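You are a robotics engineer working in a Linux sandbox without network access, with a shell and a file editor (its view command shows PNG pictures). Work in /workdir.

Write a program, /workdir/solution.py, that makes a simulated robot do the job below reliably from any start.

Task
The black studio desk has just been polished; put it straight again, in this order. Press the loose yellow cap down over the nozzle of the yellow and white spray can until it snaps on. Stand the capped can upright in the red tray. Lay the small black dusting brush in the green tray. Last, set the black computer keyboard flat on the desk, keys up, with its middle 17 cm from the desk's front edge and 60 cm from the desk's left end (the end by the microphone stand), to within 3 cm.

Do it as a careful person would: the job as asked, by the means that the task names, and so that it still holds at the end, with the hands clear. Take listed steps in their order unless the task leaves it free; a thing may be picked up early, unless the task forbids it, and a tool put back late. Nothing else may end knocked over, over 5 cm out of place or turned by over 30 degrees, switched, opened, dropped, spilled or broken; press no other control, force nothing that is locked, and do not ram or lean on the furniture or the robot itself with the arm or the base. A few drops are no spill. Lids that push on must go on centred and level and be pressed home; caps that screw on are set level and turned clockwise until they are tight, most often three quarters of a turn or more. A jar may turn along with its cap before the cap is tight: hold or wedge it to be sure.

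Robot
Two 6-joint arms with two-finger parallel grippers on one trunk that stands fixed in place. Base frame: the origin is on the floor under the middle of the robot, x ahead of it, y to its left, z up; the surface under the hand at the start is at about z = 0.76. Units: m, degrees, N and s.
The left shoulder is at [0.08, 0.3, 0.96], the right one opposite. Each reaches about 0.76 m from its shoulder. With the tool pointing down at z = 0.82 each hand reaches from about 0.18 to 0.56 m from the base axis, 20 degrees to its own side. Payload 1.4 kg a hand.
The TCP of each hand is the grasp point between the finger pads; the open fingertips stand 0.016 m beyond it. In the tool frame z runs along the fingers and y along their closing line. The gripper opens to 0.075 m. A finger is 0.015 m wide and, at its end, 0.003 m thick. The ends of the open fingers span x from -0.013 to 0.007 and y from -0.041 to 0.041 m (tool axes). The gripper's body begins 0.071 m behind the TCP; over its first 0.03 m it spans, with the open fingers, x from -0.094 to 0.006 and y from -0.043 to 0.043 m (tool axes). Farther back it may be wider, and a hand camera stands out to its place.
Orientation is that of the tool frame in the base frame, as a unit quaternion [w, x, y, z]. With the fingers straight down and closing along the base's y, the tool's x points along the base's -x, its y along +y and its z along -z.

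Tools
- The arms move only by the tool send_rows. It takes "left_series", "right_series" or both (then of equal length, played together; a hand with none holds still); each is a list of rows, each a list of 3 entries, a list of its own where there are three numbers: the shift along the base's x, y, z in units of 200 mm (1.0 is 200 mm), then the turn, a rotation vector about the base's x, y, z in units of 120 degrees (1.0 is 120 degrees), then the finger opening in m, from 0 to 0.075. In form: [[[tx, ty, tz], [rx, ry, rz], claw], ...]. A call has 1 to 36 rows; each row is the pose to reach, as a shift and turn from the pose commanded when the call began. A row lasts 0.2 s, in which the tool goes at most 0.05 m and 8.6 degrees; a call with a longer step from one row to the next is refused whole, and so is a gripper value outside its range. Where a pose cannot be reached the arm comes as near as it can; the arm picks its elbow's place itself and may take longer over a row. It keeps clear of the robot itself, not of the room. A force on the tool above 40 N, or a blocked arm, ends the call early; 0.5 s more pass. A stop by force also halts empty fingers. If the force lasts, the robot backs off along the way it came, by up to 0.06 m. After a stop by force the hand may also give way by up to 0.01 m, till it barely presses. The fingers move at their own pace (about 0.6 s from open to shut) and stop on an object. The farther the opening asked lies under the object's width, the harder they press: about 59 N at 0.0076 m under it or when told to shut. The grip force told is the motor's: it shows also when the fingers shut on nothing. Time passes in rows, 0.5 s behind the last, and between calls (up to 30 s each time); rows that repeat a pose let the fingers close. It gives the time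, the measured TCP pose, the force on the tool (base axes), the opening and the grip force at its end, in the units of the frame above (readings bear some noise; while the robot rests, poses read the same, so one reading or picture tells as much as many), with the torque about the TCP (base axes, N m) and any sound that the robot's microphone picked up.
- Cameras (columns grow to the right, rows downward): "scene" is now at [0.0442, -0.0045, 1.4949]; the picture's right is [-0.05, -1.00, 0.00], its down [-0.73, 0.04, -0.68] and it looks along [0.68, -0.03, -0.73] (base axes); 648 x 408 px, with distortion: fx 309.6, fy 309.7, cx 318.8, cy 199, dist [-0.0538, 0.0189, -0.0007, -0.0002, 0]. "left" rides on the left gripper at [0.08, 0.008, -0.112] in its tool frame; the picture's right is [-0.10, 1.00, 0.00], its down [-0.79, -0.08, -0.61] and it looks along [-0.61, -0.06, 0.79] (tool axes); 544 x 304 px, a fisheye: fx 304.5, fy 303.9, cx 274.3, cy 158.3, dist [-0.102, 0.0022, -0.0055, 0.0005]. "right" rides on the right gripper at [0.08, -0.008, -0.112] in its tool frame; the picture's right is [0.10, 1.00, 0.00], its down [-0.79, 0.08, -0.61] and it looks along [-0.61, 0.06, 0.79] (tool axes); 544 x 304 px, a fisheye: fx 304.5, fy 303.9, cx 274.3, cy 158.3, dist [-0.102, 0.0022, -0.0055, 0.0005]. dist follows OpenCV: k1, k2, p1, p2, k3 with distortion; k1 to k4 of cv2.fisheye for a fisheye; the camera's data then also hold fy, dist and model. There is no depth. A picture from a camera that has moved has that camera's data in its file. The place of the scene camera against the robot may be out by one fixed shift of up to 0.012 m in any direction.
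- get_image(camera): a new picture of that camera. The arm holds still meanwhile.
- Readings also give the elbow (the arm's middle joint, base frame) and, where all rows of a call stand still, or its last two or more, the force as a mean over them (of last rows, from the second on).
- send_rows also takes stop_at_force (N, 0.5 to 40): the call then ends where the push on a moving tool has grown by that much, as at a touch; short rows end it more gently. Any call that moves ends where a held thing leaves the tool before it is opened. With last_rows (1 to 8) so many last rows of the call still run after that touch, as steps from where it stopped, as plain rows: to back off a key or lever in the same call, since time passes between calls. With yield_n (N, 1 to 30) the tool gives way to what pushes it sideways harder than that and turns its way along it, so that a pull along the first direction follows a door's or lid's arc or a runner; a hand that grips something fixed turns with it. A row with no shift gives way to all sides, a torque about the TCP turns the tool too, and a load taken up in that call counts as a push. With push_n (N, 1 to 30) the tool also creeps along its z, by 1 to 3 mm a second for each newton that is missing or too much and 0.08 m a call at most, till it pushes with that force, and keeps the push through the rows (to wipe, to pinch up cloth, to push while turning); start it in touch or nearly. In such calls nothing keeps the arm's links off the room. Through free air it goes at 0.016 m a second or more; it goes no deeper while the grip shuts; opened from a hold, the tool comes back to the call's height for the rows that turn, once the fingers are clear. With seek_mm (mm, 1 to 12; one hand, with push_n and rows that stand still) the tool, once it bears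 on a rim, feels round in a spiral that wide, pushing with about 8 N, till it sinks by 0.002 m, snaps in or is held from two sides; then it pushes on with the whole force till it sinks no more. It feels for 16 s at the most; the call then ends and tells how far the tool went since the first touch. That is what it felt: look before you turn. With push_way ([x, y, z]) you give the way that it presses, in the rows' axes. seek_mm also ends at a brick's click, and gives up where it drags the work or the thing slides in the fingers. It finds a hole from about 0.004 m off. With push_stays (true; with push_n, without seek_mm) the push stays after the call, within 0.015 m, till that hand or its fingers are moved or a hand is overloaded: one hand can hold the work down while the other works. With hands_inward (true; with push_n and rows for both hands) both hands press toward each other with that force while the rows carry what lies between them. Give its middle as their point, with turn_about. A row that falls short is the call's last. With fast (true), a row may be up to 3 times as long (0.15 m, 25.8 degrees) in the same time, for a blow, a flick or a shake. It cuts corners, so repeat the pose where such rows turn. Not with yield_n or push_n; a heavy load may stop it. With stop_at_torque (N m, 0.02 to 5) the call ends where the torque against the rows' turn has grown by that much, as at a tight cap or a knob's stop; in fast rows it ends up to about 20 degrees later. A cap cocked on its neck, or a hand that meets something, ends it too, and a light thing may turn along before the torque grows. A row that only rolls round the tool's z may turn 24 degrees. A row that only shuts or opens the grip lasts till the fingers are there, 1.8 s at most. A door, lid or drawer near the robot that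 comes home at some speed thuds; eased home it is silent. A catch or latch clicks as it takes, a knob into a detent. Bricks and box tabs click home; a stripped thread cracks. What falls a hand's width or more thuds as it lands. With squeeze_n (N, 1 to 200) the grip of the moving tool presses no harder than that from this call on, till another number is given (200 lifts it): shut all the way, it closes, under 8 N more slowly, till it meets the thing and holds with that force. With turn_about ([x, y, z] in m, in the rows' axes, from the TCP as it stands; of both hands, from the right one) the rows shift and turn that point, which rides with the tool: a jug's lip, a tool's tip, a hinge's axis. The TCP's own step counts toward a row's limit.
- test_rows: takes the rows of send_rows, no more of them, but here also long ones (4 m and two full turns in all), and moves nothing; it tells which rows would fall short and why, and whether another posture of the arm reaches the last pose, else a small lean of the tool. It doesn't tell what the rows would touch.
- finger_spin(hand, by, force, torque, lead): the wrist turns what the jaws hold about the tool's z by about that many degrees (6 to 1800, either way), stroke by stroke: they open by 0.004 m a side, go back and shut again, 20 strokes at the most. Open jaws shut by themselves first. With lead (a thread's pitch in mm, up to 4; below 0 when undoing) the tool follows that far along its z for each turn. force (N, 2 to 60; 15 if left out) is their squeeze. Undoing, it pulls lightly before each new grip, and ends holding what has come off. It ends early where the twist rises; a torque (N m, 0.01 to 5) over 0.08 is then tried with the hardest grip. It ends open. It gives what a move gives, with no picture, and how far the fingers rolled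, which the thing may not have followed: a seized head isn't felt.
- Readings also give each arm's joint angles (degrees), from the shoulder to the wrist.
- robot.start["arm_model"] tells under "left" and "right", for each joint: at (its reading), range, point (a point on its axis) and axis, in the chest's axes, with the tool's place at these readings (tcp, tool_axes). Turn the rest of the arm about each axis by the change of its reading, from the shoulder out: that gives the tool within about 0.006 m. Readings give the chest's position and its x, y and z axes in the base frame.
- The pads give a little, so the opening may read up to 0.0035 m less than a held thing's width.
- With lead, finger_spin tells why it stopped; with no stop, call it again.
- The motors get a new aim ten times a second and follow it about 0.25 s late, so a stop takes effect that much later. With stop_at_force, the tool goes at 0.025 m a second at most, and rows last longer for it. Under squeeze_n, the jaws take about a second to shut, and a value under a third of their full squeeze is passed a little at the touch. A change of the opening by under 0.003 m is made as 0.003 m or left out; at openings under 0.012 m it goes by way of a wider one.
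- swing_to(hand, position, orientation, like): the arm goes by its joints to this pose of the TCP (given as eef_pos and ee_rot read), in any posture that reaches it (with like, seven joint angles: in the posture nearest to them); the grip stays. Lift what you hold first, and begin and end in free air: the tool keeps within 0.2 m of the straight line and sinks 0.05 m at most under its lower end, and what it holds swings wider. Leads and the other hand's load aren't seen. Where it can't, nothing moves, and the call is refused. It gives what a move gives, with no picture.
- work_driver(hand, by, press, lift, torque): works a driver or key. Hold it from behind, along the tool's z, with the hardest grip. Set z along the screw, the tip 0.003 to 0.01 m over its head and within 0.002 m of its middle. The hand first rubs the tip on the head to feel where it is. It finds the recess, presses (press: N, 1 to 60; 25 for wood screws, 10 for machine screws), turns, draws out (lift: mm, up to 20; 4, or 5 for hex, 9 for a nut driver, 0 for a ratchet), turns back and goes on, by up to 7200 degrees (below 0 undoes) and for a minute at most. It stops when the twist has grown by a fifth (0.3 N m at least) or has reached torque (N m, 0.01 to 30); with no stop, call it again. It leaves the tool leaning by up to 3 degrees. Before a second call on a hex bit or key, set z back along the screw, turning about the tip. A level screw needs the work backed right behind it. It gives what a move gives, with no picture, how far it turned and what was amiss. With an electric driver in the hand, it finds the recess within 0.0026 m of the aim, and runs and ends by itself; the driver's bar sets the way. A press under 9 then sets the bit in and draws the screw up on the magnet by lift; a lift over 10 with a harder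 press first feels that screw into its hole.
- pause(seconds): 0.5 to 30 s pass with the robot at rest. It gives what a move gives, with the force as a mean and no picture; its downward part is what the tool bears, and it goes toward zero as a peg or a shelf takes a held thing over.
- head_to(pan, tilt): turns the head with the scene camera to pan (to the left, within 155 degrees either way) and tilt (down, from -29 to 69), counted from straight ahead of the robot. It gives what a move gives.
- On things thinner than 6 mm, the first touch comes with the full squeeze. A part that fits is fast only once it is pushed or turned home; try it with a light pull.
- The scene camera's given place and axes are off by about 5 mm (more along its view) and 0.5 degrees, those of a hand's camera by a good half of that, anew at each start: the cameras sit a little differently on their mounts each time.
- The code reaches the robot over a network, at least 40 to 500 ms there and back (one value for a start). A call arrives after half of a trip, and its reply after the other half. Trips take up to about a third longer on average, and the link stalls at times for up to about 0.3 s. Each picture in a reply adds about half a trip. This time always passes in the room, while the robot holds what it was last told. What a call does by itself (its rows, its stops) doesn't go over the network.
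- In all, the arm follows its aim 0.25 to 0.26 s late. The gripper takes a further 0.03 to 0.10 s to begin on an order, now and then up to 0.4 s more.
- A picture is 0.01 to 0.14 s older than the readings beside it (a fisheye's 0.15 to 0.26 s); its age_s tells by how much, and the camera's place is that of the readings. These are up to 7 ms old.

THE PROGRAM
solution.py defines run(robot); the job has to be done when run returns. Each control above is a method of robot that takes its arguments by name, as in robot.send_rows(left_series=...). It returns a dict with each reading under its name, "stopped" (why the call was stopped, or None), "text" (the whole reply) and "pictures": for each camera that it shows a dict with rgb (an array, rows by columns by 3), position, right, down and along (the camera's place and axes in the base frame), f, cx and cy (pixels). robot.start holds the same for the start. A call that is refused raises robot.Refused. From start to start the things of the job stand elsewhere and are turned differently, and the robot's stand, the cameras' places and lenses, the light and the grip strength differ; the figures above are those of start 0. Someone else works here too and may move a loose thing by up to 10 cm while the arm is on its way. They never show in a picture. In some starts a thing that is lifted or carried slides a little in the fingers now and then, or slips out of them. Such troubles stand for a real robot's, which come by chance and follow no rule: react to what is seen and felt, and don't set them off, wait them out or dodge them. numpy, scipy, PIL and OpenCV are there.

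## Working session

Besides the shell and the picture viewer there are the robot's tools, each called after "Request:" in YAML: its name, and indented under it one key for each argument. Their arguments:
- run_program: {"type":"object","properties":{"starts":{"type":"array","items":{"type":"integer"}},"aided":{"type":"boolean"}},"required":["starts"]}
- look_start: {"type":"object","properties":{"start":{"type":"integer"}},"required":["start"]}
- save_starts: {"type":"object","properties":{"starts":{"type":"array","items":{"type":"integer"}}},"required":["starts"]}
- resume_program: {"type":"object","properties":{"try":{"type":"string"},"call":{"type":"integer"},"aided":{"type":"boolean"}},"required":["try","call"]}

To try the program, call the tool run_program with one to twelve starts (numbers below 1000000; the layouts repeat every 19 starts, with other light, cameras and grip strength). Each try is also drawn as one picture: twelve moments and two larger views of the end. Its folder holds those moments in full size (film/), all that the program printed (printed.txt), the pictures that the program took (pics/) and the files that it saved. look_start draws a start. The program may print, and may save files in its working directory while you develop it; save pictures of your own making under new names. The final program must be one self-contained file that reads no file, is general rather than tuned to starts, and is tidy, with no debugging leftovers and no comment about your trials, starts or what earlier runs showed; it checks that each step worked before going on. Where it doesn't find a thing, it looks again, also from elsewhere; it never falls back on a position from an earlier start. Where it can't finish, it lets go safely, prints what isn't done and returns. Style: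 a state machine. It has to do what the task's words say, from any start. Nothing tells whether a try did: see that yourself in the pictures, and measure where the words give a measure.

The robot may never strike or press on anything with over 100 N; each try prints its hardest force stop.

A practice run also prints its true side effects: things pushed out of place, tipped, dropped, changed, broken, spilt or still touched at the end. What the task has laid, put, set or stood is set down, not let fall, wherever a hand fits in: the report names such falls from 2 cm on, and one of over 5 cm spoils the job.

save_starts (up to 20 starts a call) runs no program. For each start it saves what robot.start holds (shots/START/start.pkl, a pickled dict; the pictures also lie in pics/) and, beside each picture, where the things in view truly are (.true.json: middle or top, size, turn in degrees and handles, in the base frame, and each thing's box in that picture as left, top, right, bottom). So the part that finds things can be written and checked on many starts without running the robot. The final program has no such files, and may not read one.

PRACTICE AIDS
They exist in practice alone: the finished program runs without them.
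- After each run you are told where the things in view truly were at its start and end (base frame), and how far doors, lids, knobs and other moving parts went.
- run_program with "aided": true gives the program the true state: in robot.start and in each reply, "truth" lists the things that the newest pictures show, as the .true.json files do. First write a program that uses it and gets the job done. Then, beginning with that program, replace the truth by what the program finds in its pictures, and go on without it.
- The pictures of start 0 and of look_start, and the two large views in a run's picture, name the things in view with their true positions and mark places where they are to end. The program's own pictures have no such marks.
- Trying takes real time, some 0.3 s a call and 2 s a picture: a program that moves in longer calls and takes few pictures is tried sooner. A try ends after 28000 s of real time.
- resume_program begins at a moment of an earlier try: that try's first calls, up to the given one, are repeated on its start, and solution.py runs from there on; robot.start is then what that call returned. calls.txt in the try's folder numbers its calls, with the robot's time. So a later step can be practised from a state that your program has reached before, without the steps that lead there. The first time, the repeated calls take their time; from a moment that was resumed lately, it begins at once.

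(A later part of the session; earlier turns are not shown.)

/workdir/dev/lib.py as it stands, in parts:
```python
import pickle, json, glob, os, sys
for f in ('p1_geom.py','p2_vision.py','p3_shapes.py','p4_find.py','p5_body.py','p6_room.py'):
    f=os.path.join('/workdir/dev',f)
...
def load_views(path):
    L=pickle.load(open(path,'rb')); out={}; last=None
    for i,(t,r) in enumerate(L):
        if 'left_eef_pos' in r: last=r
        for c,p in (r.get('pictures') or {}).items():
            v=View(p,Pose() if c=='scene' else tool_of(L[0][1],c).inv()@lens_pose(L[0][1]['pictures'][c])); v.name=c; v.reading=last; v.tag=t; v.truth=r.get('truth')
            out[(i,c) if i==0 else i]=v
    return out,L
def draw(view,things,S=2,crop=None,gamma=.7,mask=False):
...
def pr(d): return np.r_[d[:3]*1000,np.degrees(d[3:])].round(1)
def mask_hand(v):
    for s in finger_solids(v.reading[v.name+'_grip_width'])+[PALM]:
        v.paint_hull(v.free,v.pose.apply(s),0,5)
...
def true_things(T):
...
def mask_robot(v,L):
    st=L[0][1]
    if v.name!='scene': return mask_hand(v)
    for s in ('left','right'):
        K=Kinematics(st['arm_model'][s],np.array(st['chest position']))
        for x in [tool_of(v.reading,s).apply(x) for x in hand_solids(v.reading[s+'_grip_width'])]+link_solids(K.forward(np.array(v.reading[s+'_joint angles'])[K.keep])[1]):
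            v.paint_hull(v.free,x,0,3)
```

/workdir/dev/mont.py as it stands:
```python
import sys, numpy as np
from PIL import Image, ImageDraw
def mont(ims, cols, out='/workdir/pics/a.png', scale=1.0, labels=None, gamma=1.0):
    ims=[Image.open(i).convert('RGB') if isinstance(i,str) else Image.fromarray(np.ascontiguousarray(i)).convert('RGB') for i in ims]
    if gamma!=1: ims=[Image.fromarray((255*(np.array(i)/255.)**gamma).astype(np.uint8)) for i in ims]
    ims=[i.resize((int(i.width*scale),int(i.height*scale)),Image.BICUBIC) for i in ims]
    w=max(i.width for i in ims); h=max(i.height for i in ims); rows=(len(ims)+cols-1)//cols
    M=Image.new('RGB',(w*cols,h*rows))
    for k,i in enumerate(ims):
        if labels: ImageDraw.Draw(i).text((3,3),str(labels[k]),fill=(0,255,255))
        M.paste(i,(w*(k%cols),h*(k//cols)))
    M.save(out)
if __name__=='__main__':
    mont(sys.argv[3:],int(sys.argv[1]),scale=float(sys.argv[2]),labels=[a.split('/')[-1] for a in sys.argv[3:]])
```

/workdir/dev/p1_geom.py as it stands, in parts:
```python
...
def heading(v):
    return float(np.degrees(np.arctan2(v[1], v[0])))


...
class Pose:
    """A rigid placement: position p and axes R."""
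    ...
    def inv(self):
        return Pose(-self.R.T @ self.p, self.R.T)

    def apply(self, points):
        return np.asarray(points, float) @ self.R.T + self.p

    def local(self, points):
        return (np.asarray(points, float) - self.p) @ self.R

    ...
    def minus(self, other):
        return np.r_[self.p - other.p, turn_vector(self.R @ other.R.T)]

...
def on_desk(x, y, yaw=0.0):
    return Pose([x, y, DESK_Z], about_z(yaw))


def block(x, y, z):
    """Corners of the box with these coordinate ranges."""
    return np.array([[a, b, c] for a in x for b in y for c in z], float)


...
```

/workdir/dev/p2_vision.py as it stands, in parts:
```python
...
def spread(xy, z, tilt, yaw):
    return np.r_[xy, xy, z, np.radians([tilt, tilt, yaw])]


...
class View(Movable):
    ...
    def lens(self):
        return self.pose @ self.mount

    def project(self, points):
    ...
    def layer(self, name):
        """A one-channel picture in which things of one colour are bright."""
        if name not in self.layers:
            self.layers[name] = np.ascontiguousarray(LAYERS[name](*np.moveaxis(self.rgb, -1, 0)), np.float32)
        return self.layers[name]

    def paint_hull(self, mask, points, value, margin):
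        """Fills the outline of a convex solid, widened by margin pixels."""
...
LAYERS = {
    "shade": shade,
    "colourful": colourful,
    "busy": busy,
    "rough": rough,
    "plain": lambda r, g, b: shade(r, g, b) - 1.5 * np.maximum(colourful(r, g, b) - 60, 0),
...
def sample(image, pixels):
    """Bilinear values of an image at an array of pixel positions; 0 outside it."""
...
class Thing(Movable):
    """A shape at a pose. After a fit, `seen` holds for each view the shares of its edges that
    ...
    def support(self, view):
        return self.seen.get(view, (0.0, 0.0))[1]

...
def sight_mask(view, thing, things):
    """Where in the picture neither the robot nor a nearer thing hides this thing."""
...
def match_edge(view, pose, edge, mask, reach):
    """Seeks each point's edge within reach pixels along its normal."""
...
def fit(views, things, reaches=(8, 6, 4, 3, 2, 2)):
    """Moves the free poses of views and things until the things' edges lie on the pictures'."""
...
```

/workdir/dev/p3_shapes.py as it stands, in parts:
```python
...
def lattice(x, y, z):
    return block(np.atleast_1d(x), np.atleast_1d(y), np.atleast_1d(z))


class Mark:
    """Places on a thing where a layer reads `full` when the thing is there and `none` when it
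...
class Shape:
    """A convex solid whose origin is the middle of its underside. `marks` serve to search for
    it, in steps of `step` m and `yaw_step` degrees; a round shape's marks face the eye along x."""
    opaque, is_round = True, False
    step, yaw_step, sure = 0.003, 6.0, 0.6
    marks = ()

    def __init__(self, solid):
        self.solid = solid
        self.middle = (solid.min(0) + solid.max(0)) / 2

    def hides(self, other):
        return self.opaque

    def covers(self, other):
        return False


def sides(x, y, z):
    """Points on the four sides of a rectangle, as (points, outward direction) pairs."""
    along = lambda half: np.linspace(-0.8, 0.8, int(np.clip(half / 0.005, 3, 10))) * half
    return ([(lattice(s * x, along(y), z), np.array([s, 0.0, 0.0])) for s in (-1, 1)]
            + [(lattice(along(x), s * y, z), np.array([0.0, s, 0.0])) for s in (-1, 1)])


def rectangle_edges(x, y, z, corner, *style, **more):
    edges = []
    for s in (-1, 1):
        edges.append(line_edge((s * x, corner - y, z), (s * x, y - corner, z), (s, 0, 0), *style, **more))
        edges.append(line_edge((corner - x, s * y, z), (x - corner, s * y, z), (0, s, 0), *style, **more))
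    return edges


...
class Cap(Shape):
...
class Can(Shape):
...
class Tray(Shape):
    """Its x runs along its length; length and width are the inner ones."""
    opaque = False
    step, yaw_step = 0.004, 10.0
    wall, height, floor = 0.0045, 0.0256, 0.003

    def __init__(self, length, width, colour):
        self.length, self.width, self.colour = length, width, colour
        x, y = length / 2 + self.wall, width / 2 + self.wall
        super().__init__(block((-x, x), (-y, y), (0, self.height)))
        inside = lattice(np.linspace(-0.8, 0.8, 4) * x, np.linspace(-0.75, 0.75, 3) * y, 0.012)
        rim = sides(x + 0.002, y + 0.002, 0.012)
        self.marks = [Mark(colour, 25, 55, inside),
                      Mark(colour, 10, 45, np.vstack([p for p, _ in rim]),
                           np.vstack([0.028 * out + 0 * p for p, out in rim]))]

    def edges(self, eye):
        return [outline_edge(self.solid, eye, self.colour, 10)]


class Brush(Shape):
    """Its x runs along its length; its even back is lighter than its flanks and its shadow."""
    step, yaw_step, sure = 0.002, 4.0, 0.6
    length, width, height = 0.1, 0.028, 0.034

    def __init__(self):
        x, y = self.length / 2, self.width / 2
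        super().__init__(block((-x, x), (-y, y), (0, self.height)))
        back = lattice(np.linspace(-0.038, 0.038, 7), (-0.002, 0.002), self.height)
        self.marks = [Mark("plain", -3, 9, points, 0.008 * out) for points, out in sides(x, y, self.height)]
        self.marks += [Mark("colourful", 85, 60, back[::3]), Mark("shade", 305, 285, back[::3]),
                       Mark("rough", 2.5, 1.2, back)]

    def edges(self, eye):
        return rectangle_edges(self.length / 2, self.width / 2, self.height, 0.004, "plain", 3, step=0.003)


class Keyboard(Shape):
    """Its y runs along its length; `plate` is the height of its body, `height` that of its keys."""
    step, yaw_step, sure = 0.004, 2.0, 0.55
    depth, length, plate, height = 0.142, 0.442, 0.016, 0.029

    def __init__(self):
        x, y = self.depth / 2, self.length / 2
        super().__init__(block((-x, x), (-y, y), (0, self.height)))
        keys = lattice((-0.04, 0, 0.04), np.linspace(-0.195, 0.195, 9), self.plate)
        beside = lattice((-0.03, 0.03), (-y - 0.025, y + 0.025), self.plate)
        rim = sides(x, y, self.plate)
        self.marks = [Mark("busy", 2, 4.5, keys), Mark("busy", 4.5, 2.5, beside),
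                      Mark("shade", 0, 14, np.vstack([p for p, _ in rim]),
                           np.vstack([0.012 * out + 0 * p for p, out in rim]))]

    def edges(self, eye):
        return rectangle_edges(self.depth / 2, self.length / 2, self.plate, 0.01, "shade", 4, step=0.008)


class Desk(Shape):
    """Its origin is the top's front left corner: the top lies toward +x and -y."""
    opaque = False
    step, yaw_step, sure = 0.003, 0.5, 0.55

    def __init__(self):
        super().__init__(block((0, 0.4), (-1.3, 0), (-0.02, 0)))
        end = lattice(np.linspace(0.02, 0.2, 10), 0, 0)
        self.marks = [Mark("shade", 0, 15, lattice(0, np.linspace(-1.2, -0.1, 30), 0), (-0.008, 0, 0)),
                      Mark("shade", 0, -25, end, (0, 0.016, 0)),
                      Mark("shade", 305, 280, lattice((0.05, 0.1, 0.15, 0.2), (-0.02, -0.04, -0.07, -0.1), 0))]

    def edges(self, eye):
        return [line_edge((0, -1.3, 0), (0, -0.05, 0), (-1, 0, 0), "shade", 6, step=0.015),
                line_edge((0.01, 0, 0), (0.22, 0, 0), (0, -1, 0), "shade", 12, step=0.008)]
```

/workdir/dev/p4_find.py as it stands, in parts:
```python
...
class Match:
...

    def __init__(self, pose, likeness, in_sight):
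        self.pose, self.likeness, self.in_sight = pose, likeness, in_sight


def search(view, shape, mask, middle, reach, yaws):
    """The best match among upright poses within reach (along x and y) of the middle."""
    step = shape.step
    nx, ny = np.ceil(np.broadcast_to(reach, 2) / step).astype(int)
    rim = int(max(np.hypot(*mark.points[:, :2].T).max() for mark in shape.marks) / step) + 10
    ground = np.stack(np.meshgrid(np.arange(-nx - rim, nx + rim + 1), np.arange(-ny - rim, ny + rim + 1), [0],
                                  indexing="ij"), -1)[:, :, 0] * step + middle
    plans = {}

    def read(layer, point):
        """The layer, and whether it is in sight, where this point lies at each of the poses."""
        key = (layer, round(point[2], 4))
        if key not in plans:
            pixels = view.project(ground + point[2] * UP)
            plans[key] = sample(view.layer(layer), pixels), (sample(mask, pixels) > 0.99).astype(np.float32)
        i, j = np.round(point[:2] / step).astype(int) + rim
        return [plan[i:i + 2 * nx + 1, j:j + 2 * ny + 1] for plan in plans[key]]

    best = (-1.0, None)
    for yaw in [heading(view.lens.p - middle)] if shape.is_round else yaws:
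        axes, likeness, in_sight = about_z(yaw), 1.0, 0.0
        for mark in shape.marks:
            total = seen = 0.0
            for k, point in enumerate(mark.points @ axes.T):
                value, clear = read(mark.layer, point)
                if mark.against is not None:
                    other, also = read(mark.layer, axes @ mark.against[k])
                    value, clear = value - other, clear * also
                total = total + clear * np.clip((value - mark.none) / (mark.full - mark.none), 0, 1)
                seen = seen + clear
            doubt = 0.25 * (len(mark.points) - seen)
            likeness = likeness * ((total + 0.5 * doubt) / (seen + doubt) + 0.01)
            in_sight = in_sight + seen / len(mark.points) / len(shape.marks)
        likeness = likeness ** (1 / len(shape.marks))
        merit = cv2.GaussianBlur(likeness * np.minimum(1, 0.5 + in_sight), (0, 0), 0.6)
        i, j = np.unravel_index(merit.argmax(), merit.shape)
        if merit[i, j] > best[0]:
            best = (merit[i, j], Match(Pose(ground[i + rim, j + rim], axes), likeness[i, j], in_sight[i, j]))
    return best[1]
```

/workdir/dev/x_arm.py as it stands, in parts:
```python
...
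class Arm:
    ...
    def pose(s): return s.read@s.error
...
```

View /workdir/pics/a.png

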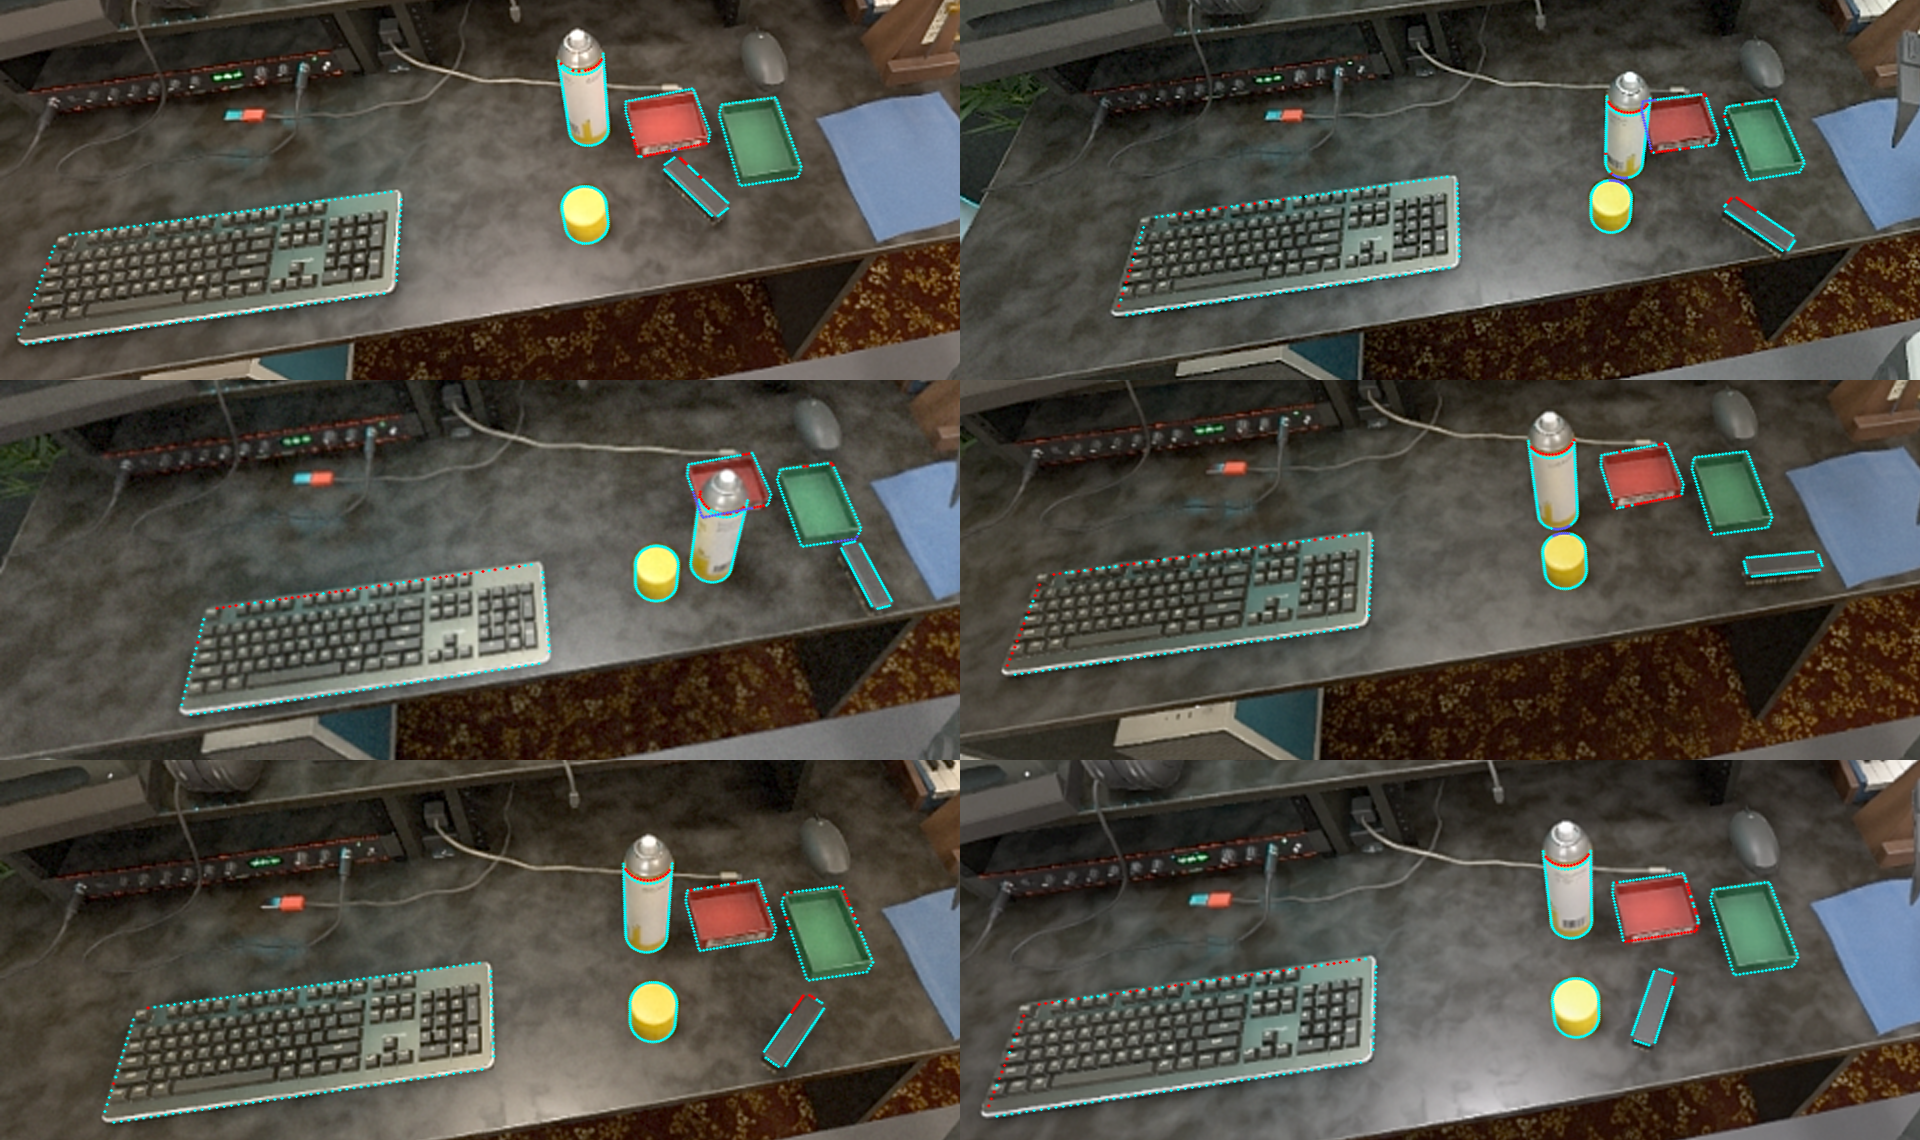

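```bash
cd /workdir/dev; cat > t20.py <<'E'
from lib import *
np.set_printoptions(precision=0,suppress=True)
def profile(v,pose,sh):
    x,y,z=.05,.014,.034; out=[]
    eye=pose.local(v.lens.p)
    for p,o in sides(x,y,z):
        d=np.arange(-.008,.0161,.002)
        val=sample(v.layer('plain'),v.project(pose.apply(p[:,None]+d[None,:,None]*o))).mean(0)
        out.append((round(float(np.degrees(np.arctan2(eye@o,eye[2])))),val-val[:2].mean()))
    return out
for s in (0,1,3,7,13,17):
    V,L=load_views(f'../runs/007_start{s}/log.pkl')
    v=V[6]; T=true_things(v.truth); sh=Brush()
    r=search(v,sh,v.free,T['brush'].p,.03,T['brush'].yaw+np.arange(-4,5,2))
    th=Thing(sh,r.pose,spread(.01,0,0,5)); fit([v],[th],(3,2,2))
    print(s,'%.2f %.2f'%(r.likeness,th.support(v)), 'rough',sample(v.layer('rough'),v.project(th.pose.apply(sh.marks[-1].points)))*10)
    for a,p in profile(v,th.pose,sh): print('   ',a,p)
E
python t20.py
```

```text
0 0.95 0.93 rough [12.  7.  6.  2.  8.  3.  8.  7.  7.  2.  8.  5. 10.  7.]
    -20 [  1.  -1.  -6. -19. -32. -34. -37. -44. -47. -34. -25. -26. -22.]
    20 [ -0.   0.   5.  -0. -14. -19. -15. -21. -31. -22. -18. -15. -12.]
    24 [ -4.   4.  10.  -9. -40. -64. -71. -46. -24. -28. -33. -30. -28.]
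    -24 [  0.  -0.  -6. -16. -19. -18. -17. -16. -16. -16. -17. -18. -18.]
1 0.86 0.85 rough [12. 10. 13. 11. 12.  9. 13.  3. 11.  6. 18. 17. 20.  6.]
    -4 [ 0. -0. -3. -6. -7. -8. -8. -8. -8. -6. -5. -4. -6.]
    4 [ -1.   1.   7.  -1.  -7. -10. -11. -19. -29. -21. -14. -39. -62.]
    29 [ -4.   4.   6. -15. -46. -64. -71. -64. -37. -15. -12. -28. -35.]
    -29 [  0.  -0.  -4.  -9. -13. -15. -15. -14. -14. -14. -14. -14. -14.]
3 0.95 1.00 rough [16.  6. 16.  4. 25.  7. 15.  5. 21.  7. 28.  3. 28.  9.]
    21 [ -1.   1.  -1. -12. -25. -30. -28. -24. -31. -32. -32. -31. -31.]
    -21 [-0.  0.  0. -2. -6. -7. -6. -6. -7. -9. -9. -5. -1.]
    28 [ -5.   5.   7. -13. -43. -61. -65. -46. -17. -25. -58. -66. -55.]
    -28 [ -0.   0.  -1.  -8. -20. -27. -27. -26. -24. -23. -23. -22. -21.]
7 0.96 0.96 rough [ 6.  9.  5. 11.  9. 11. 14.  7. 11. 10.  7.  6. 18. 11.]
    -27 [ 0. -0. -1. -3. -6. -7. -5. -4. -4. -4. -3. -2. -2.]
    27 [ -1.   1.  -1. -12. -24. -36. -32. -22. -11. -19. -33. -37. -34.]
    16 [ -1.   1.  -3. -14. -29. -34. -35. -35. -34. -34. -36. -43. -53.]
    -16 [  0.  -0.  -4. -11. -18. -22. -23. -22. -23. -23. -24. -26. -27.]
13 0.99 0.86 rough [8. 8. 8. 9. 8. 9. 6. 8. 3. 2. 4. 3. 2. 4.]
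    -14 [  2.  -2. -10. -13. -13. -13. -13. -12. -10.  -9.  -8.  -7.  -7.]
    14 [ -1.   1.   0.  -1. -17. -31. -28. -21. -17. -14. -10.  -7.  -5.]
    -24 [  0.  -0.  -5. -18. -28. -29. -28. -28. -29. -29. -28. -28. -28.]
    24 [ -3.   3.   9.  -2. -31. -53. -48. -26. -15. -36. -50. -48. -44.]
17 0.95 0.99 rough [26.  9. 23.  5. 32.  8. 30.  9. 25.  7. 29. 11. 27.  7.]
    14 [  0.  -0.  -2.  -7. -20. -27. -25. -17. -15. -14. -12. -11. -10.]
    -14 [  1.  -1. -11. -22. -29. -30. -31. -33. -35. -37. -41. -45. -48.]
    32 [ -4.   4.   6. -10. -35. -55. -62. -59. -42. -21. -26. -47. -60.]
    -32 [ -0.   0.  -1.  -8. -18. -25. -28. -28. -28. -29. -30. -32. -29.]
```

```bash
cd /workdir/dev; python - <<'E'
s=open('p3_shapes.py').read()
s=s.replace('''    """A convex solid whose origin is the middle of its underside. `marks` serve to search for
    it, in steps of `step` m and `yaw_step` degrees; a round shape's marks face the eye along x."""''','''    """A convex solid whose origin is the middle of its underside. It is searched for by its
    marks, in steps of `step` m and `yaw_step` degrees, and found where the likeness reaches
    `sure`; a round shape is turned to face the eye along its x. Its edges then fix its pose."""''')
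s=s.replace('''    step, yaw_step, sure = 0.003, 6.0, 0.6
    marks = ()
''','''    step, yaw_step, sure = 0.003, 10.0, 0.8
    marks = ()
''')
s=s.replace('''    def hides(self, other):
        return self.opaque
''','''    def marks_from(self, eye):
        return self.marks

    def hides(self, other):
        return self.opaque
''')
a=s.index('class Brush(Shape)'); b=s.index('class Keyboard(Shape)')
s=s[:a]+'''class Brush(Shape):
    """Its x runs along its length; its even back is lighter than its flanks and its shadow."""
    step, yaw_step = 0.002, 4.0
    length, width, height = 0.1, 0.028, 0.034
    back = (0.049, 0.013, height)

    def __init__(self):
        x, y = self.length / 2, self.width / 2
        super().__init__(block((-x, x), (-y, y), (0, self.height)))
        spine = lattice(np.linspace(-0.038, 0.038, 7), 0, self.height)
        self.marks = [Mark("colourful", 85, 60, spine[::3]), Mark("shade", 310, 290, spine[::3]),
                      Mark("rough", 3.0, 1.5, spine)]

    def marks_from(self, eye):
        return self.marks + [Mark("plain", *((4, 26) if eye @ out > 0.25 * eye[2] else (-2, 7)), points, 0.008 * out)
                             for points, out in sides(*self.back)]

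    def edges(self, eye):
        return rectangle_edges(*self.back, 0.004, "plain", 3, step=0.003)


'''+s[b:]
s=s.replace("    step, yaw_step = 0.004, 10.0\n","    step = 0.004\n").replace("step, yaw_step, sure = 0.004, 2.0, 0.55","step, yaw_step = 0.004, 2.0").replace("step, yaw_step, sure = 0.003, 0.5, 0.55","yaw_step, sure = 0.5, 0.7")
open('p3_shapes.py','w').write(s)
s=open('p4_find.py').read()
s=s.replace('''    def __init__(self, pose, likeness, in_sight):
        self.pose, self.likeness, self.in_sight = pose, likeness, in_sight


def search(view, shape, mask, middle, reach, yaws):
    """The best match among upright poses within reach (along x and y) of the middle."""
    step = shape.step
    nx, ny = np.ceil(np.broadcast_to(reach, 2) / step).astype(int)
    rim = int(max(np.hypot(*mark.points[:, :2].T).max() for mark in shape.marks) / step) + 10
''','''    def __init__(self, pose, likeness, in_sight):
        self.pose, self.likeness, self.in_sight = pose, float(likeness), float(in_sight)
        self.merit = self.likeness * min(1.0, 0.5 + self.in_sight)


def search(view, shape, mask, middle, reach, yaws):
    """The best match among upright poses within reach (along x and y) of the middle."""
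    reach = np.broadcast_to(reach, 2)
    tiles = np.ceil(reach / max(0.09, np.ptp(shape.solid[:, 1]))).astype(int)
    x, y = [(np.arange(n) * 2 + 1 - n) * r / n for n, r in zip(tiles, reach)]
    return max((search_tile(view, shape, mask, middle + offset, reach / tiles, yaws) for offset in lattice(x, y, 0)),
               key=lambda match: match.merit)


def search_tile(view, shape, mask, middle, reach, yaws):
    step, eye = shape.step, view.lens.p - middle
    nx, ny = np.ceil(reach / step).astype(int)
    rim = int((np.hypot(*shape.solid[:, :2].T).max() + 0.03) / step)
''')
s=s.replace("[heading(view.lens.p - middle)]","[heading(eye)]")
s=s.replace('''        for mark in shape.marks:
''','''        marks = shape.marks_from(eye @ axes)
        for mark in marks:
''').replace("len(shape.marks)","len(marks)")
open('p4_find.py','w').write(s)
E
python t18.py | sed 's/can .*keyboard/keyboard/'
cat > t21.py <<'E'
from lib import *
SH=dict(can=Can(),cap=Cap(),red=Tray(.092,.072,'red'),green=Tray(.112,.072,'green'),brush=Brush())
V,L=load_views('../runs/003_start0/log.pkl')
T=true_things(load_views('../runs/007_start0/log.pkl')[0][6].truth); T['cap']=on_desk(.4,0)
ims=[];lab=[]
for k,v in V.items():
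    if v.name!='right': continue
    mask_hand(v)
    th={n:Thing(SH[n],T[n]) for n in SH}
    v.spread=spread(.008,.008,4,4)
    fit([v],list(th.values()),(40,28,20,14,10,6,4,3,2,2))
    row=[]
    for n,t in th.items():
        m=search(v,t.shape,sight_mask(v,t,th.values()),t.pose.p,.02,t.pose.yaw+np.arange(-1,2)*t.shape.yaw_step)
        if m.in_sight>.2: row.append(f"{n} {m.likeness:.2f}/{m.in_sight:.1f} s{t.support(v):.2f} {((m.pose.p-t.pose.p)[:2]*1000).round()}")
    print(k,pr((v.told.inv()@v.pose).minus(Pose())),*row)
    ims.append(draw(v,list(th.values()),1.2)); lab.append(k)
mont(ims[:12],3,labels=lab)
E
python t21.py
```

```text
0 desk 0.98/0.9 [11. -1.] 0.0 0.9s keyboard 0.98/1.0 (0.67/0.5) brush 0.96/1.0 (0.87/0.7) [  7. -13.] [ 0.34 -0.19]
1 desk 0.92/0.9 [-10.   5.] 0.5 1.0s keyboard 0.95/1.0 (0.70/0.6) brush 0.89/1.0 (0.85/1.0) [-4.  1.] [ 0.29 -0.04]
2 desk 0.91/1.0 [26. 14.] -0.5 0.6s keyboard 0.97/1.0 (0.74/0.6) brush 1.01/1.0 (0.86/1.0) [23. -8.] [ 0.32 -0.02]
3 desk 0.99/1.0 [-0.  9.] 0.0 0.7s keyboard 0.91/1.0 (0.63/0.6) brush 0.98/1.0 (0.86/1.0) [5. 5.] [ 0.38 -0.21]
4 desk 0.97/0.7 [-8.  5.] 0.0 0.7s keyboard 1.00/1.0 (0.58/0.8) brush 0.99/1.0 (0.87/1.0) [-2.  9.] [ 0.37 -0.15]
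5 desk 0.96/0.7 [ 1. 21.] 0.0 1.0s keyboard 0.96/1.0 (0.58/1.0) brush 1.01/1.0 (0.88/1.0) [8. 5.] [ 0.3  -0.23]
6 desk 0.94/0.8 [ 4. -9.] -0.5 0.6s keyboard 0.98/1.0 (0.63/0.6) brush 1.01/1.0 (0.85/1.0) [ 0. -1.] [0.29 0.12]
7 desk 0.99/1.0 [9. 2.] 0.0 0.6s keyboard 0.93/1.0 (0.67/1.0) brush 0.95/1.0 (0.83/1.0) [ 5. -8.] [ 0.35 -0.05]
10 desk 0.89/0.9 [-7.  6.] -0.5 0.5s keyboard 0.95/0.9 (0.72/0.5) brush 1.00/1.0 (0.83/1.0) [-3. -1.] [ 0.61 -0.36]
13 desk 0.94/0.9 [20.  2.] 0.0 0.5s keyboard 1.00/1.0 (0.77/0.5) brush 1.01/1.0 (0.89/0.9) [ 19. -10.] [ 0.31 -0.08]
16 desk 0.93/0.7 [13. 10.] -1.0 0.5s keyboard 0.94/0.9 (0.64/0.5) brush 1.01/1.0 (0.91/1.0) [ 2. -7.] [ 0.29 -0.19]
17 desk 0.97/1.0 [ 9. 12.] -0.5 0.5s keyboard 0.99/1.0 (0.64/0.8) brush 0.95/1.0 (0.88/1.0) [10.  7.] [0.36 0.01]
(0, 'right') [-1.   1.  -2.9 -2.  -0.1  2.7] can 1.01/1.0 s0.98 [ 3. 15.] cap 1.01/1.0 s1.00 [3. 0.] red 0.93/0.6 s0.95 [ 8. 20.] green 0.93/0.7 s0.75 [4. 8.] brush 1.00/1.0 s0.51 [0. 0.]
13 [ 1.1 -1.1  2.5 -2.7 -1.   2.4] cap 1.01/1.0 s1.00 [0. 0.] red 0.97/0.8 s0.86 [20.  0.] green 0.99/0.9 s0.97 [4. 4.] brush 0.88/0.7 s0.13 [-2. -2.]
15 [ 1.1  1.4 -0.6 -1.8  0.1  2.6] can 1.01/1.0 s0.99 [0. 3.] cap 1.01/1.0 s1.00 [0. 0.] red 0.99/0.8 s1.00 [4. 0.] green 0.99/0.9 s0.97 [4. 0.] brush 0.81/0.7 s0.30 [-2.  2.]
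17 [ 0.5 -0.5 -0.2 -1.9  0.4  2.3] cap 1.01/1.0 s1.00 [0. 0.] red 1.01/1.0 s0.86 [12. -8.] green 0.90/0.5 s1.00 [20.  0.] brush 0.81/0.6 s0.53 [-4.  0.]
19 [-1.4 -2.8 -3.5 -2.2  0.4  1.9] cap 1.01/1.0 s0.96 [0. 0.] red 0.92/0.9 s0.84 [20.  0.] brush 0.82/0.7 s0.58 [4. 4.]
21 [ 0.8 -0.9 -2.5 -2.5  0.3  1.9] can 0.97/1.0 s0.98 [18.  6.] cap 0.85/0.8 s0.97 [ 9. 21.] red 0.96/0.7 s0.86 [20.  8.]
23 [-0.   0.  -2.6 -2.   1.2  1.9] can 1.01/1.0 s0.95 [-3.  0.]
26 [ 2.2 -1.6  0.5 -1.7  0.1  1.1]
30 [-1.5  0.4 -0.5 -2.1  0.3  2.2] can 0.95/0.7 s0.94 [0. 9.] cap 1.00/0.9 s1.00 [ 3. -3.] red 1.01/1.0 s0.97 [ 0. -4.] green 0.93/0.6 s1.00 [12.  4.] brush 0.71/0.6 s0.37 [20. 20.]
32 [-2.1  0.1 -2.1 -1.8  0.5  2.6] can 0.74/0.5 s0.80 [ -9. -18.] red 0.99/0.9 s0.97 [0. 8.] green 0.92/0.7 s0.98 [12.  4.] brush 0.79/0.6 s0.44 [16.  8.]
34 [-1.4  1.1  0.5 -1.7 -0.1  3. ] cap 1.01/1.0 s0.99 [0. 0.] red 0.97/0.8 s1.00 [ 4. 12.] green 0.99/0.9 s0.81 [8. 0.] brush 0.77/0.7 s0.40 [-12.  -8.]
36 [ 0.3  1.9 -2.  -1.7  0.3  2.5] cap 1.01/1.0 s1.00 [0. 0.] red 0.94/0.6 s0.87 [20.  0.] green 0.90/0.7 s1.00 [-12.  -4.] brush 0.82/0.6 s0.54 [-4.  0.]
38 [-3.1  1.9 -3.6 -0.4 -1.3  2.4] cap 0.57/0.2 s0.74 [ -3. -21.] red 0.90/0.5 s1.00 [  0. -20.] green 0.95/0.8 s0.96 [16. 12.] brush 0.88/0.9 s0.84 [-2. -2.]
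```

View /workdir/pics/a.png

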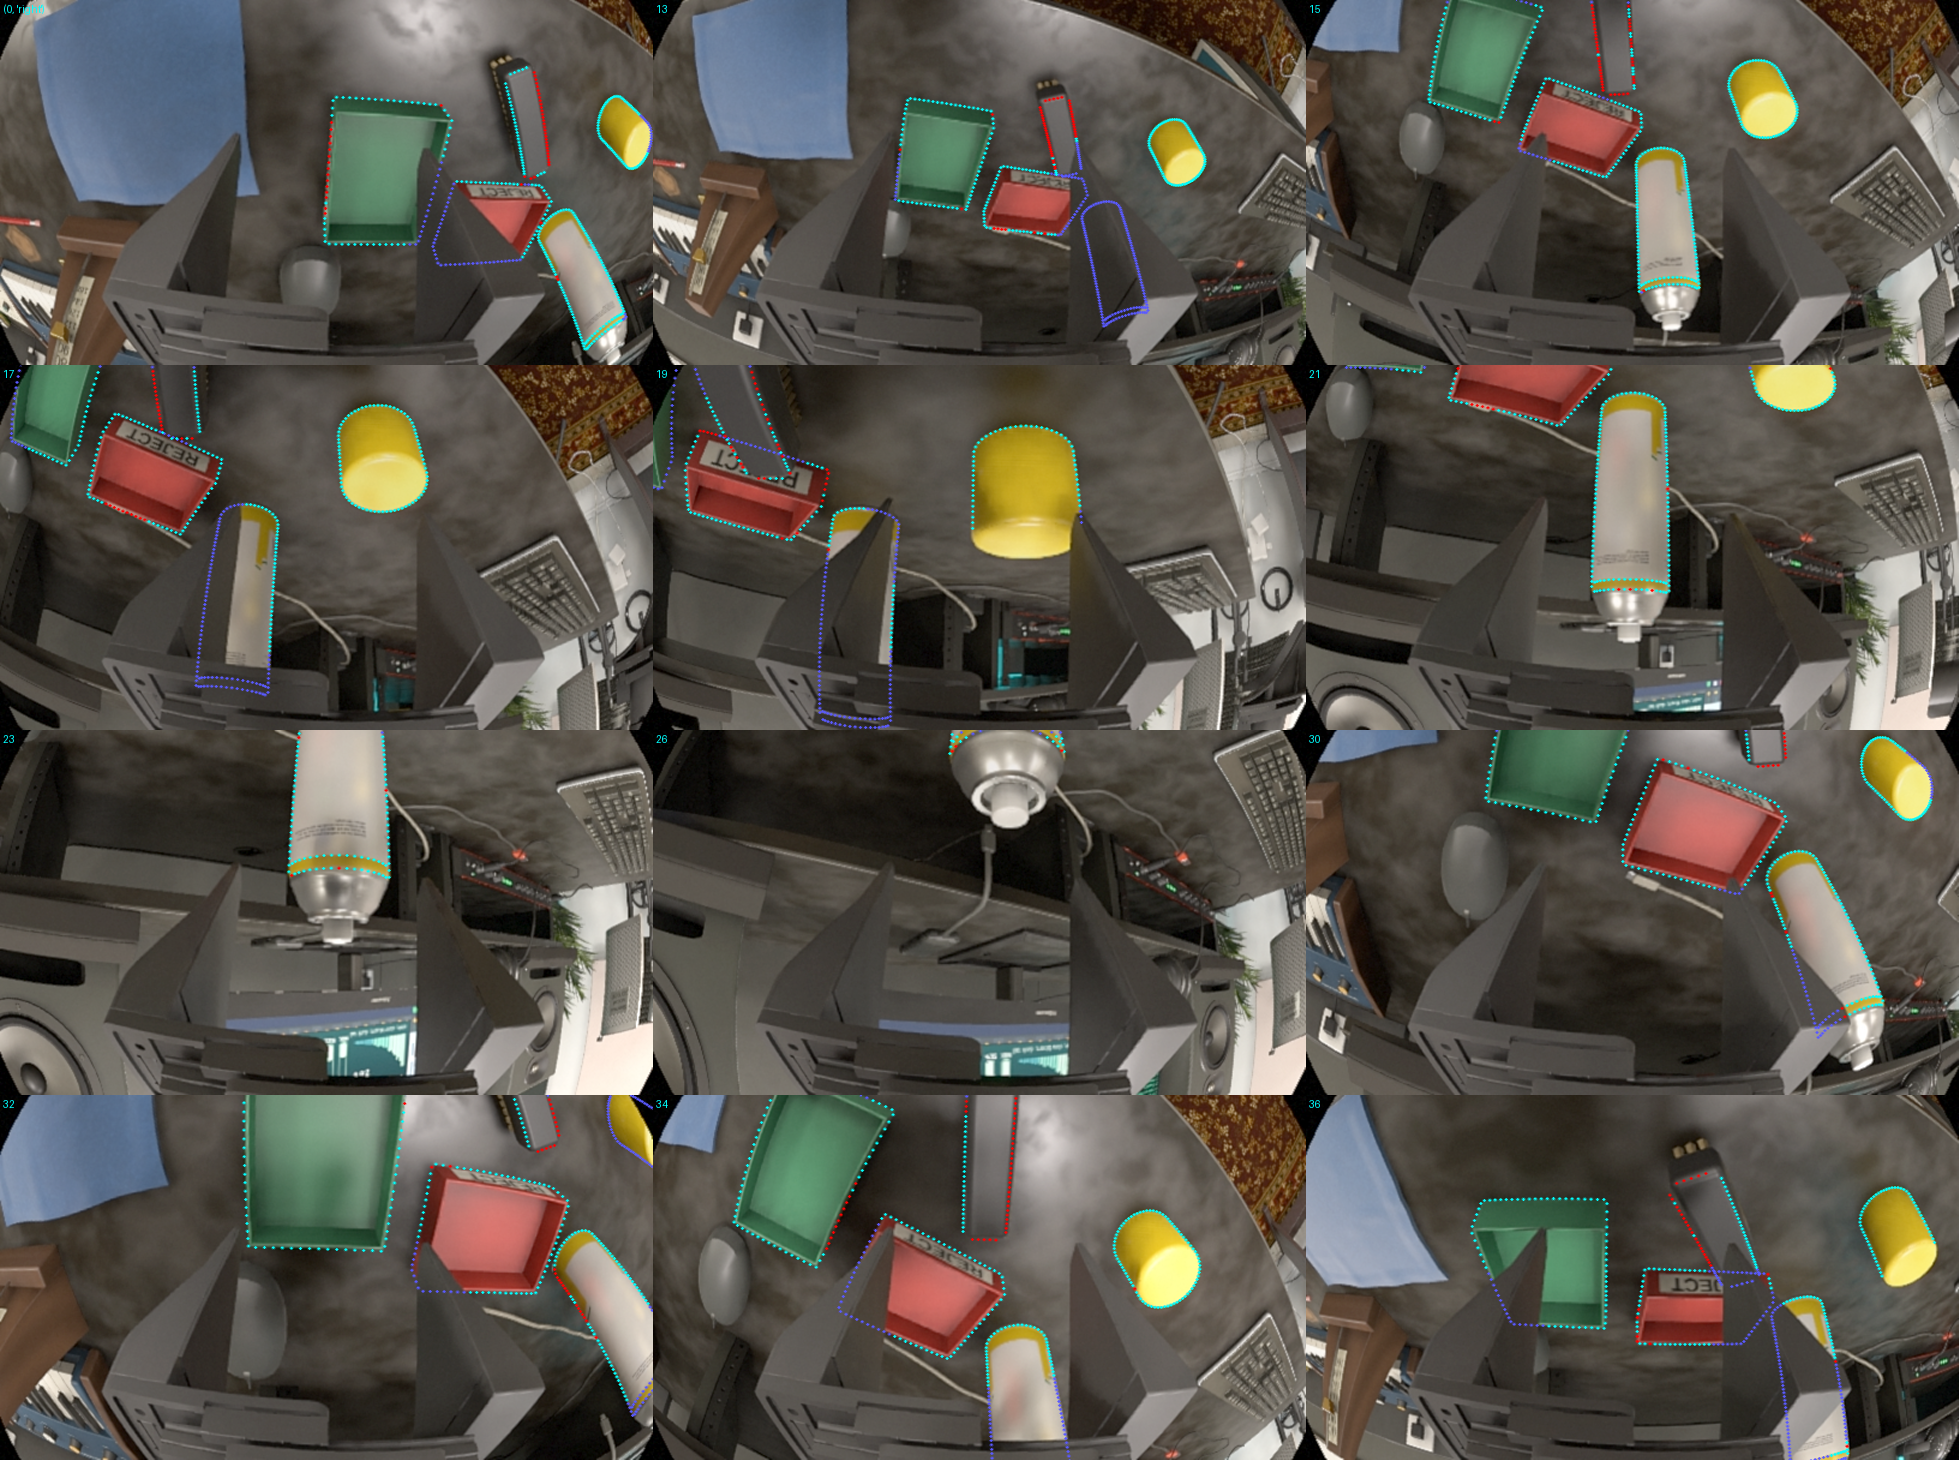

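```bash
cd /workdir/dev; cat > t22.py <<'E'
from lib import *
import lib
SH=dict(can=Can(),cap=Cap(),keyboard=Keyboard())
data=[]
for s in (0,1,2,3,4,5,6,7,10,13,16,17):
    V,L=load_views(f'../runs/007_start{s}/log.pkl')
    v=V[6]; T=true_things(v.truth); mask_robot(v,L); T['cap']=T['corner']@Pose([.1,-.905,0])
    m=v.free.copy(); off=0
    for n,sh in SH.items():
        r=search(v,sh,m,T[n].p,.04,[-1]); v.paint_hull(m,r.pose.apply(sh.solid),0,1)
        if n=='cap': off=r.pose.p-T[n].p
    data.append((s,v,m,T,off))
def crisp(sig):
    def f(r,g,b):
        p=LAYERS['plain'](r,g,b); return p-cv2.GaussianBlur(p,(0,0),sig)
    return f
LAYERS['c2']=crisp(2); LAYERS['c3']=crisp(3); LAYERS['c15']=crisp(1.5)
def variant(layer,near,far,d,rough=(3,1.5),twice=False):
    class B(Brush):
        def marks_from(self,eye):
            spine = lattice(np.linspace(-0.038, 0.038, 7), 0, self.height)
            ms=self.marks[:2]+[Mark('rough',*rough,spine)]
            for p,o in sides(*self.back):
                lv=near if eye@o>.25*eye[2] else far
                parts=[p[:len(p)//2],p[len(p)//2:]] if twice and len(p)>5 else [p]
                ms+=[Mark(layer,*lv,q,d*o) for q in parts]
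            return ms
    return B()
for name,sh in dict(base=variant('plain',(4,26),(-2,7),.008),twice=variant('plain',(4,26),(0,8),.006,twice=True),c2=variant('c2',(3,18),(0,4),.006,twice=True),c15=variant('c15',(2,14),(0,3),.005,twice=True),c3=variant('c3',(3,20),(0,6),.006,twice=True)).items():
    tt=[];ff=[]
    for s,v,m,T,off in data:
        r=search(v,sh,m,T['brush'].p+off,.012,T['brush'].yaw+np.array([-2,2]))
        m2=m.copy(); v.paint_hull(m2,r.pose.apply(sh.solid),0,3)
        r2=search(v,sh,m2,T['corner'].apply([.17,-1.02,0])+off,(.155,.32),np.arange(-90,90,4))
        tt.append(r.likeness); ff.append(r2.merit)
    print(name,'\n ',np.round(tt,2),'\n ',np.round(ff,2),' min gap %.2f'%(np.min(np.array(tt)-ff)))
E
python t22.py
```

```text
base 
  [0.95 0.92 1.   1.   0.97 1.01 1.01 0.96 1.   1.01 1.01 0.96] 
  [0.86 0.84 0.83 0.87 0.87 0.86 0.85 0.82 0.82 0.86 0.9  0.86]  min gap 0.08
twice 
  [0.96 0.88 1.01 1.   0.86 1.01 1.   0.94 0.97 1.01 1.01 0.97] 
  [0.78 0.73 0.75 0.7  0.77 0.73 0.74 0.74 0.73 0.74 0.78 0.73]  min gap 0.09
c2 
  [0.93 0.91 1.01 1.   0.88 1.01 0.92 0.92 0.93 0.94 1.01 0.97] 
  [0.77 0.77 0.74 0.71 0.81 0.69 0.78 0.74 0.73 0.72 0.73 0.71]  min gap 0.07
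c15 
  [0.99 0.89 1.01 0.97 0.87 1.01 0.97 0.89 0.88 0.99 0.96 0.94] 
  [0.73 0.77 0.72 0.71 0.78 0.69 0.68 0.73 0.71 0.71 0.71 0.7 ]  min gap 0.09
c3 
  [0.93 0.88 1.01 1.   0.88 1.01 0.97 0.92 0.95 0.95 0.99 0.97] 
  [0.79 0.78 0.78 0.76 0.77 0.74 0.81 0.73 0.73 0.76 0.75 0.72]  min gap 0.11
```

```bash
cd /workdir/dev; python - <<'E'
s=open('p3_shapes.py').read()
a=s.index('''        return self.marks + [Mark("plain"'''); b=s.index('''    def edges(self, eye):
        return rectangle_edges(*self.back''')
s=s[:a]+'''        marks = list(self.marks)
        for points, out in sides(*self.back):
            contrast = (4, 26) if eye @ out > 0.25 * eye[2] else (0, 8)
            marks += [Mark("plain", *contrast, part, 0.006 * out) for part in np.array_split(points, 2 if out[1] else 1)]
        return marks

'''+s[b:]
open('p3_shapes.py','w').write(s)
s=open('p4_find.py').read()
s=s.replace("likeness = likeness * ((total + 0.5 * doubt) / (seen + doubt) + 0.01)","likeness = likeness * (0.03 + 0.97 * (total + 0.7 * doubt) / (seen + doubt))")
s=s.replace("self.merit = self.likeness * min(1.0, 0.5 + self.in_sight)","self.merit = self.likeness * min(1.0, 0.6 + self.in_sight)").replace("np.minimum(1, 0.5 + in_sight)","np.minimum(1, 0.6 + in_sight)")
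open('p4_find.py','w').write(s)
E
cat > t23.py <<'E'
from lib import *
SH=dict(can=Can(),red=Tray(.092,.072,'red'),green=Tray(.112,.072,'green'),keyboard=Keyboard(),brush=Brush(),corner=Desk())
np.set_printoptions(precision=1,suppress=True)
acc={}
for s in (0,1,2,3,4,5,6,7,10,13,16,17):
    V,L=load_views(f'../runs/007_start{s}/log.pkl')
    T=true_things(V[6].truth); T['keyboard']=on_desk(*T['keyboard'].p[:2],T['keyboard'].yaw+90)
    for k in (6,8):
        v=V[k]; mask_robot(v,L)
        th={n:Thing(SH[n],T[n],spread(0,0,0,.4 if n in('keyboard','brush') else 0)) for n in SH}
        v.spread=spread(.015,.015,.7,.7)
        fit([v],[th[n] for n in ('can','red','green')],(14,10,6,4,3,2))
        fit([v],list(th.values()),(6,4,3,2,2))
        for n,t in th.items():
            m=sight_mask(v,t,th.values())
            for i,e in enumerate(t.shape.edges(t.pose.local(v.lens.p))):
                w,px,nr,off,st,vis=match_edge(v,t.pose,e,m,3)
                mmpx=1/((v.project(w+.001*e.outward@t.pose.R.T)-px)*nr).sum(1)
                ok=st>0
                if ok.sum()>3: acc.setdefault((n,i,k),[]).append((np.median((off*mmpx)[ok]),np.median(off[ok]),ok.sum()/max(1,vis.sum())))
        if k==8: print(s,pr(v.pose.minus(v.told)))
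for key in sorted(acc):
    a=np.array(acc[key]); print(key,'mm %.1f +- %.1f  px %.2f found %.2f'%(a[:,0].mean(),a[:,0].std(),a[:,1].mean(),a[:,2].mean()))
E
python t23.py
```

```text
0 [ 6.8  0.8 -0.   0.4  1.1  0.3]
1 [12.9 -3.2 -8.3  0.2  0.3 -0.4]
2 [-4.2 -5.5 -0.6 -0.1  1.1 -0. ]
3 [11.5 -9.5 -0.5  0.   0.9 -0.1]
4 [  3.2 -10.6  -0.6   0.3  -0.3  -0.2]
5 [ 9.1 -8.3 -6.4 -0.2  0.7 -0.4]
6 [ 5.5  7.3  0.7 -0.1  0.2  0. ]
7 [12.1 -7.1 -2.9  0.5  1.4  0. ]
10 [16.2 -6.7 -6.6  0.4  0.8 -0. ]
13 [-0.5 -5.3  4.5  0.1  1.4  0.1]
16 [11.9 -0.2 -5.8 -0.1  0.8  0.4]
17 [  9.2 -10.5   4.3  -0.1   0.9   0.1]
('brush', 0, 6) mm -0.6 +- 2.1  px -0.23 found 1.00
('brush', 0, 8) mm -1.0 +- 1.1  px -0.42 found 1.00
('brush', 1, 6) mm -0.1 +- 0.5  px -0.03 found 1.00
('brush', 1, 8) mm 0.4 +- 0.9  px 0.21 found 1.00
('brush', 2, 6) mm -0.7 +- 1.2  px -0.23 found 1.00
('brush', 2, 8) mm -0.8 +- 1.0  px -0.36 found 1.00
('brush', 3, 6) mm -1.1 +- 0.8  px -0.41 found 1.00
('brush', 3, 8) mm -1.7 +- 1.2  px -0.84 found 0.99
('can', 0, 6) mm -0.1 +- 0.2  px -0.03 found 1.00
('can', 0, 8) mm 0.0 +- 0.1  px 0.01 found 1.00
('can', 1, 6) mm -2.0 +- 1.3  px -0.44 found 1.00
('can', 1, 8) mm -1.2 +- 0.9  px -0.32 found 1.00
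('can', 2, 6) mm 9.2 +- 1.6  px 2.13 found 1.00
('can', 2, 8) mm 7.0 +- 1.0  px 1.96 found 1.00
('corner', 0, 6) mm 0.0 +- 0.2  px 0.00 found 1.00
('corner', 0, 8) mm -0.2 +- 0.3  px -0.07 found 0.99
('corner', 1, 6) mm 0.0 +- 0.0  px 0.00 found 1.00
('corner', 1, 8) mm 0.2 +- 0.3  px 0.04 found 0.94
('green', 0, 6) mm -1.5 +- 0.4  px -0.46 found 1.00
('green', 0, 8) mm -0.5 +- 0.4  px -0.20 found 1.00
('keyboard', 0, 6) mm 0.9 +- 0.5  px 0.36 found 1.00
('keyboard', 0, 8) mm 1.1 +- 0.7  px 0.35 found 1.00
('keyboard', 1, 6) mm 1.9 +- 0.8  px 0.76 found 1.00
('keyboard', 1, 8) mm 1.8 +- 0.7  px 0.70 found 1.00
('keyboard', 2, 6) mm 0.5 +- 0.3  px 0.17 found 1.00
('keyboard', 2, 8) mm 0.4 +- 0.3  px 0.12 found 1.00
('keyboard', 3, 6) mm -0.3 +- 0.4  px -0.10 found 0.92
('keyboard', 3, 8) mm -0.2 +- 0.4  px -0.06 found 0.94
('red', 0, 6) mm 1.7 +- 0.4  px 0.50 found 0.99
('red', 0, 8) mm 1.1 +- 0.4  px 0.45 found 0.99
```

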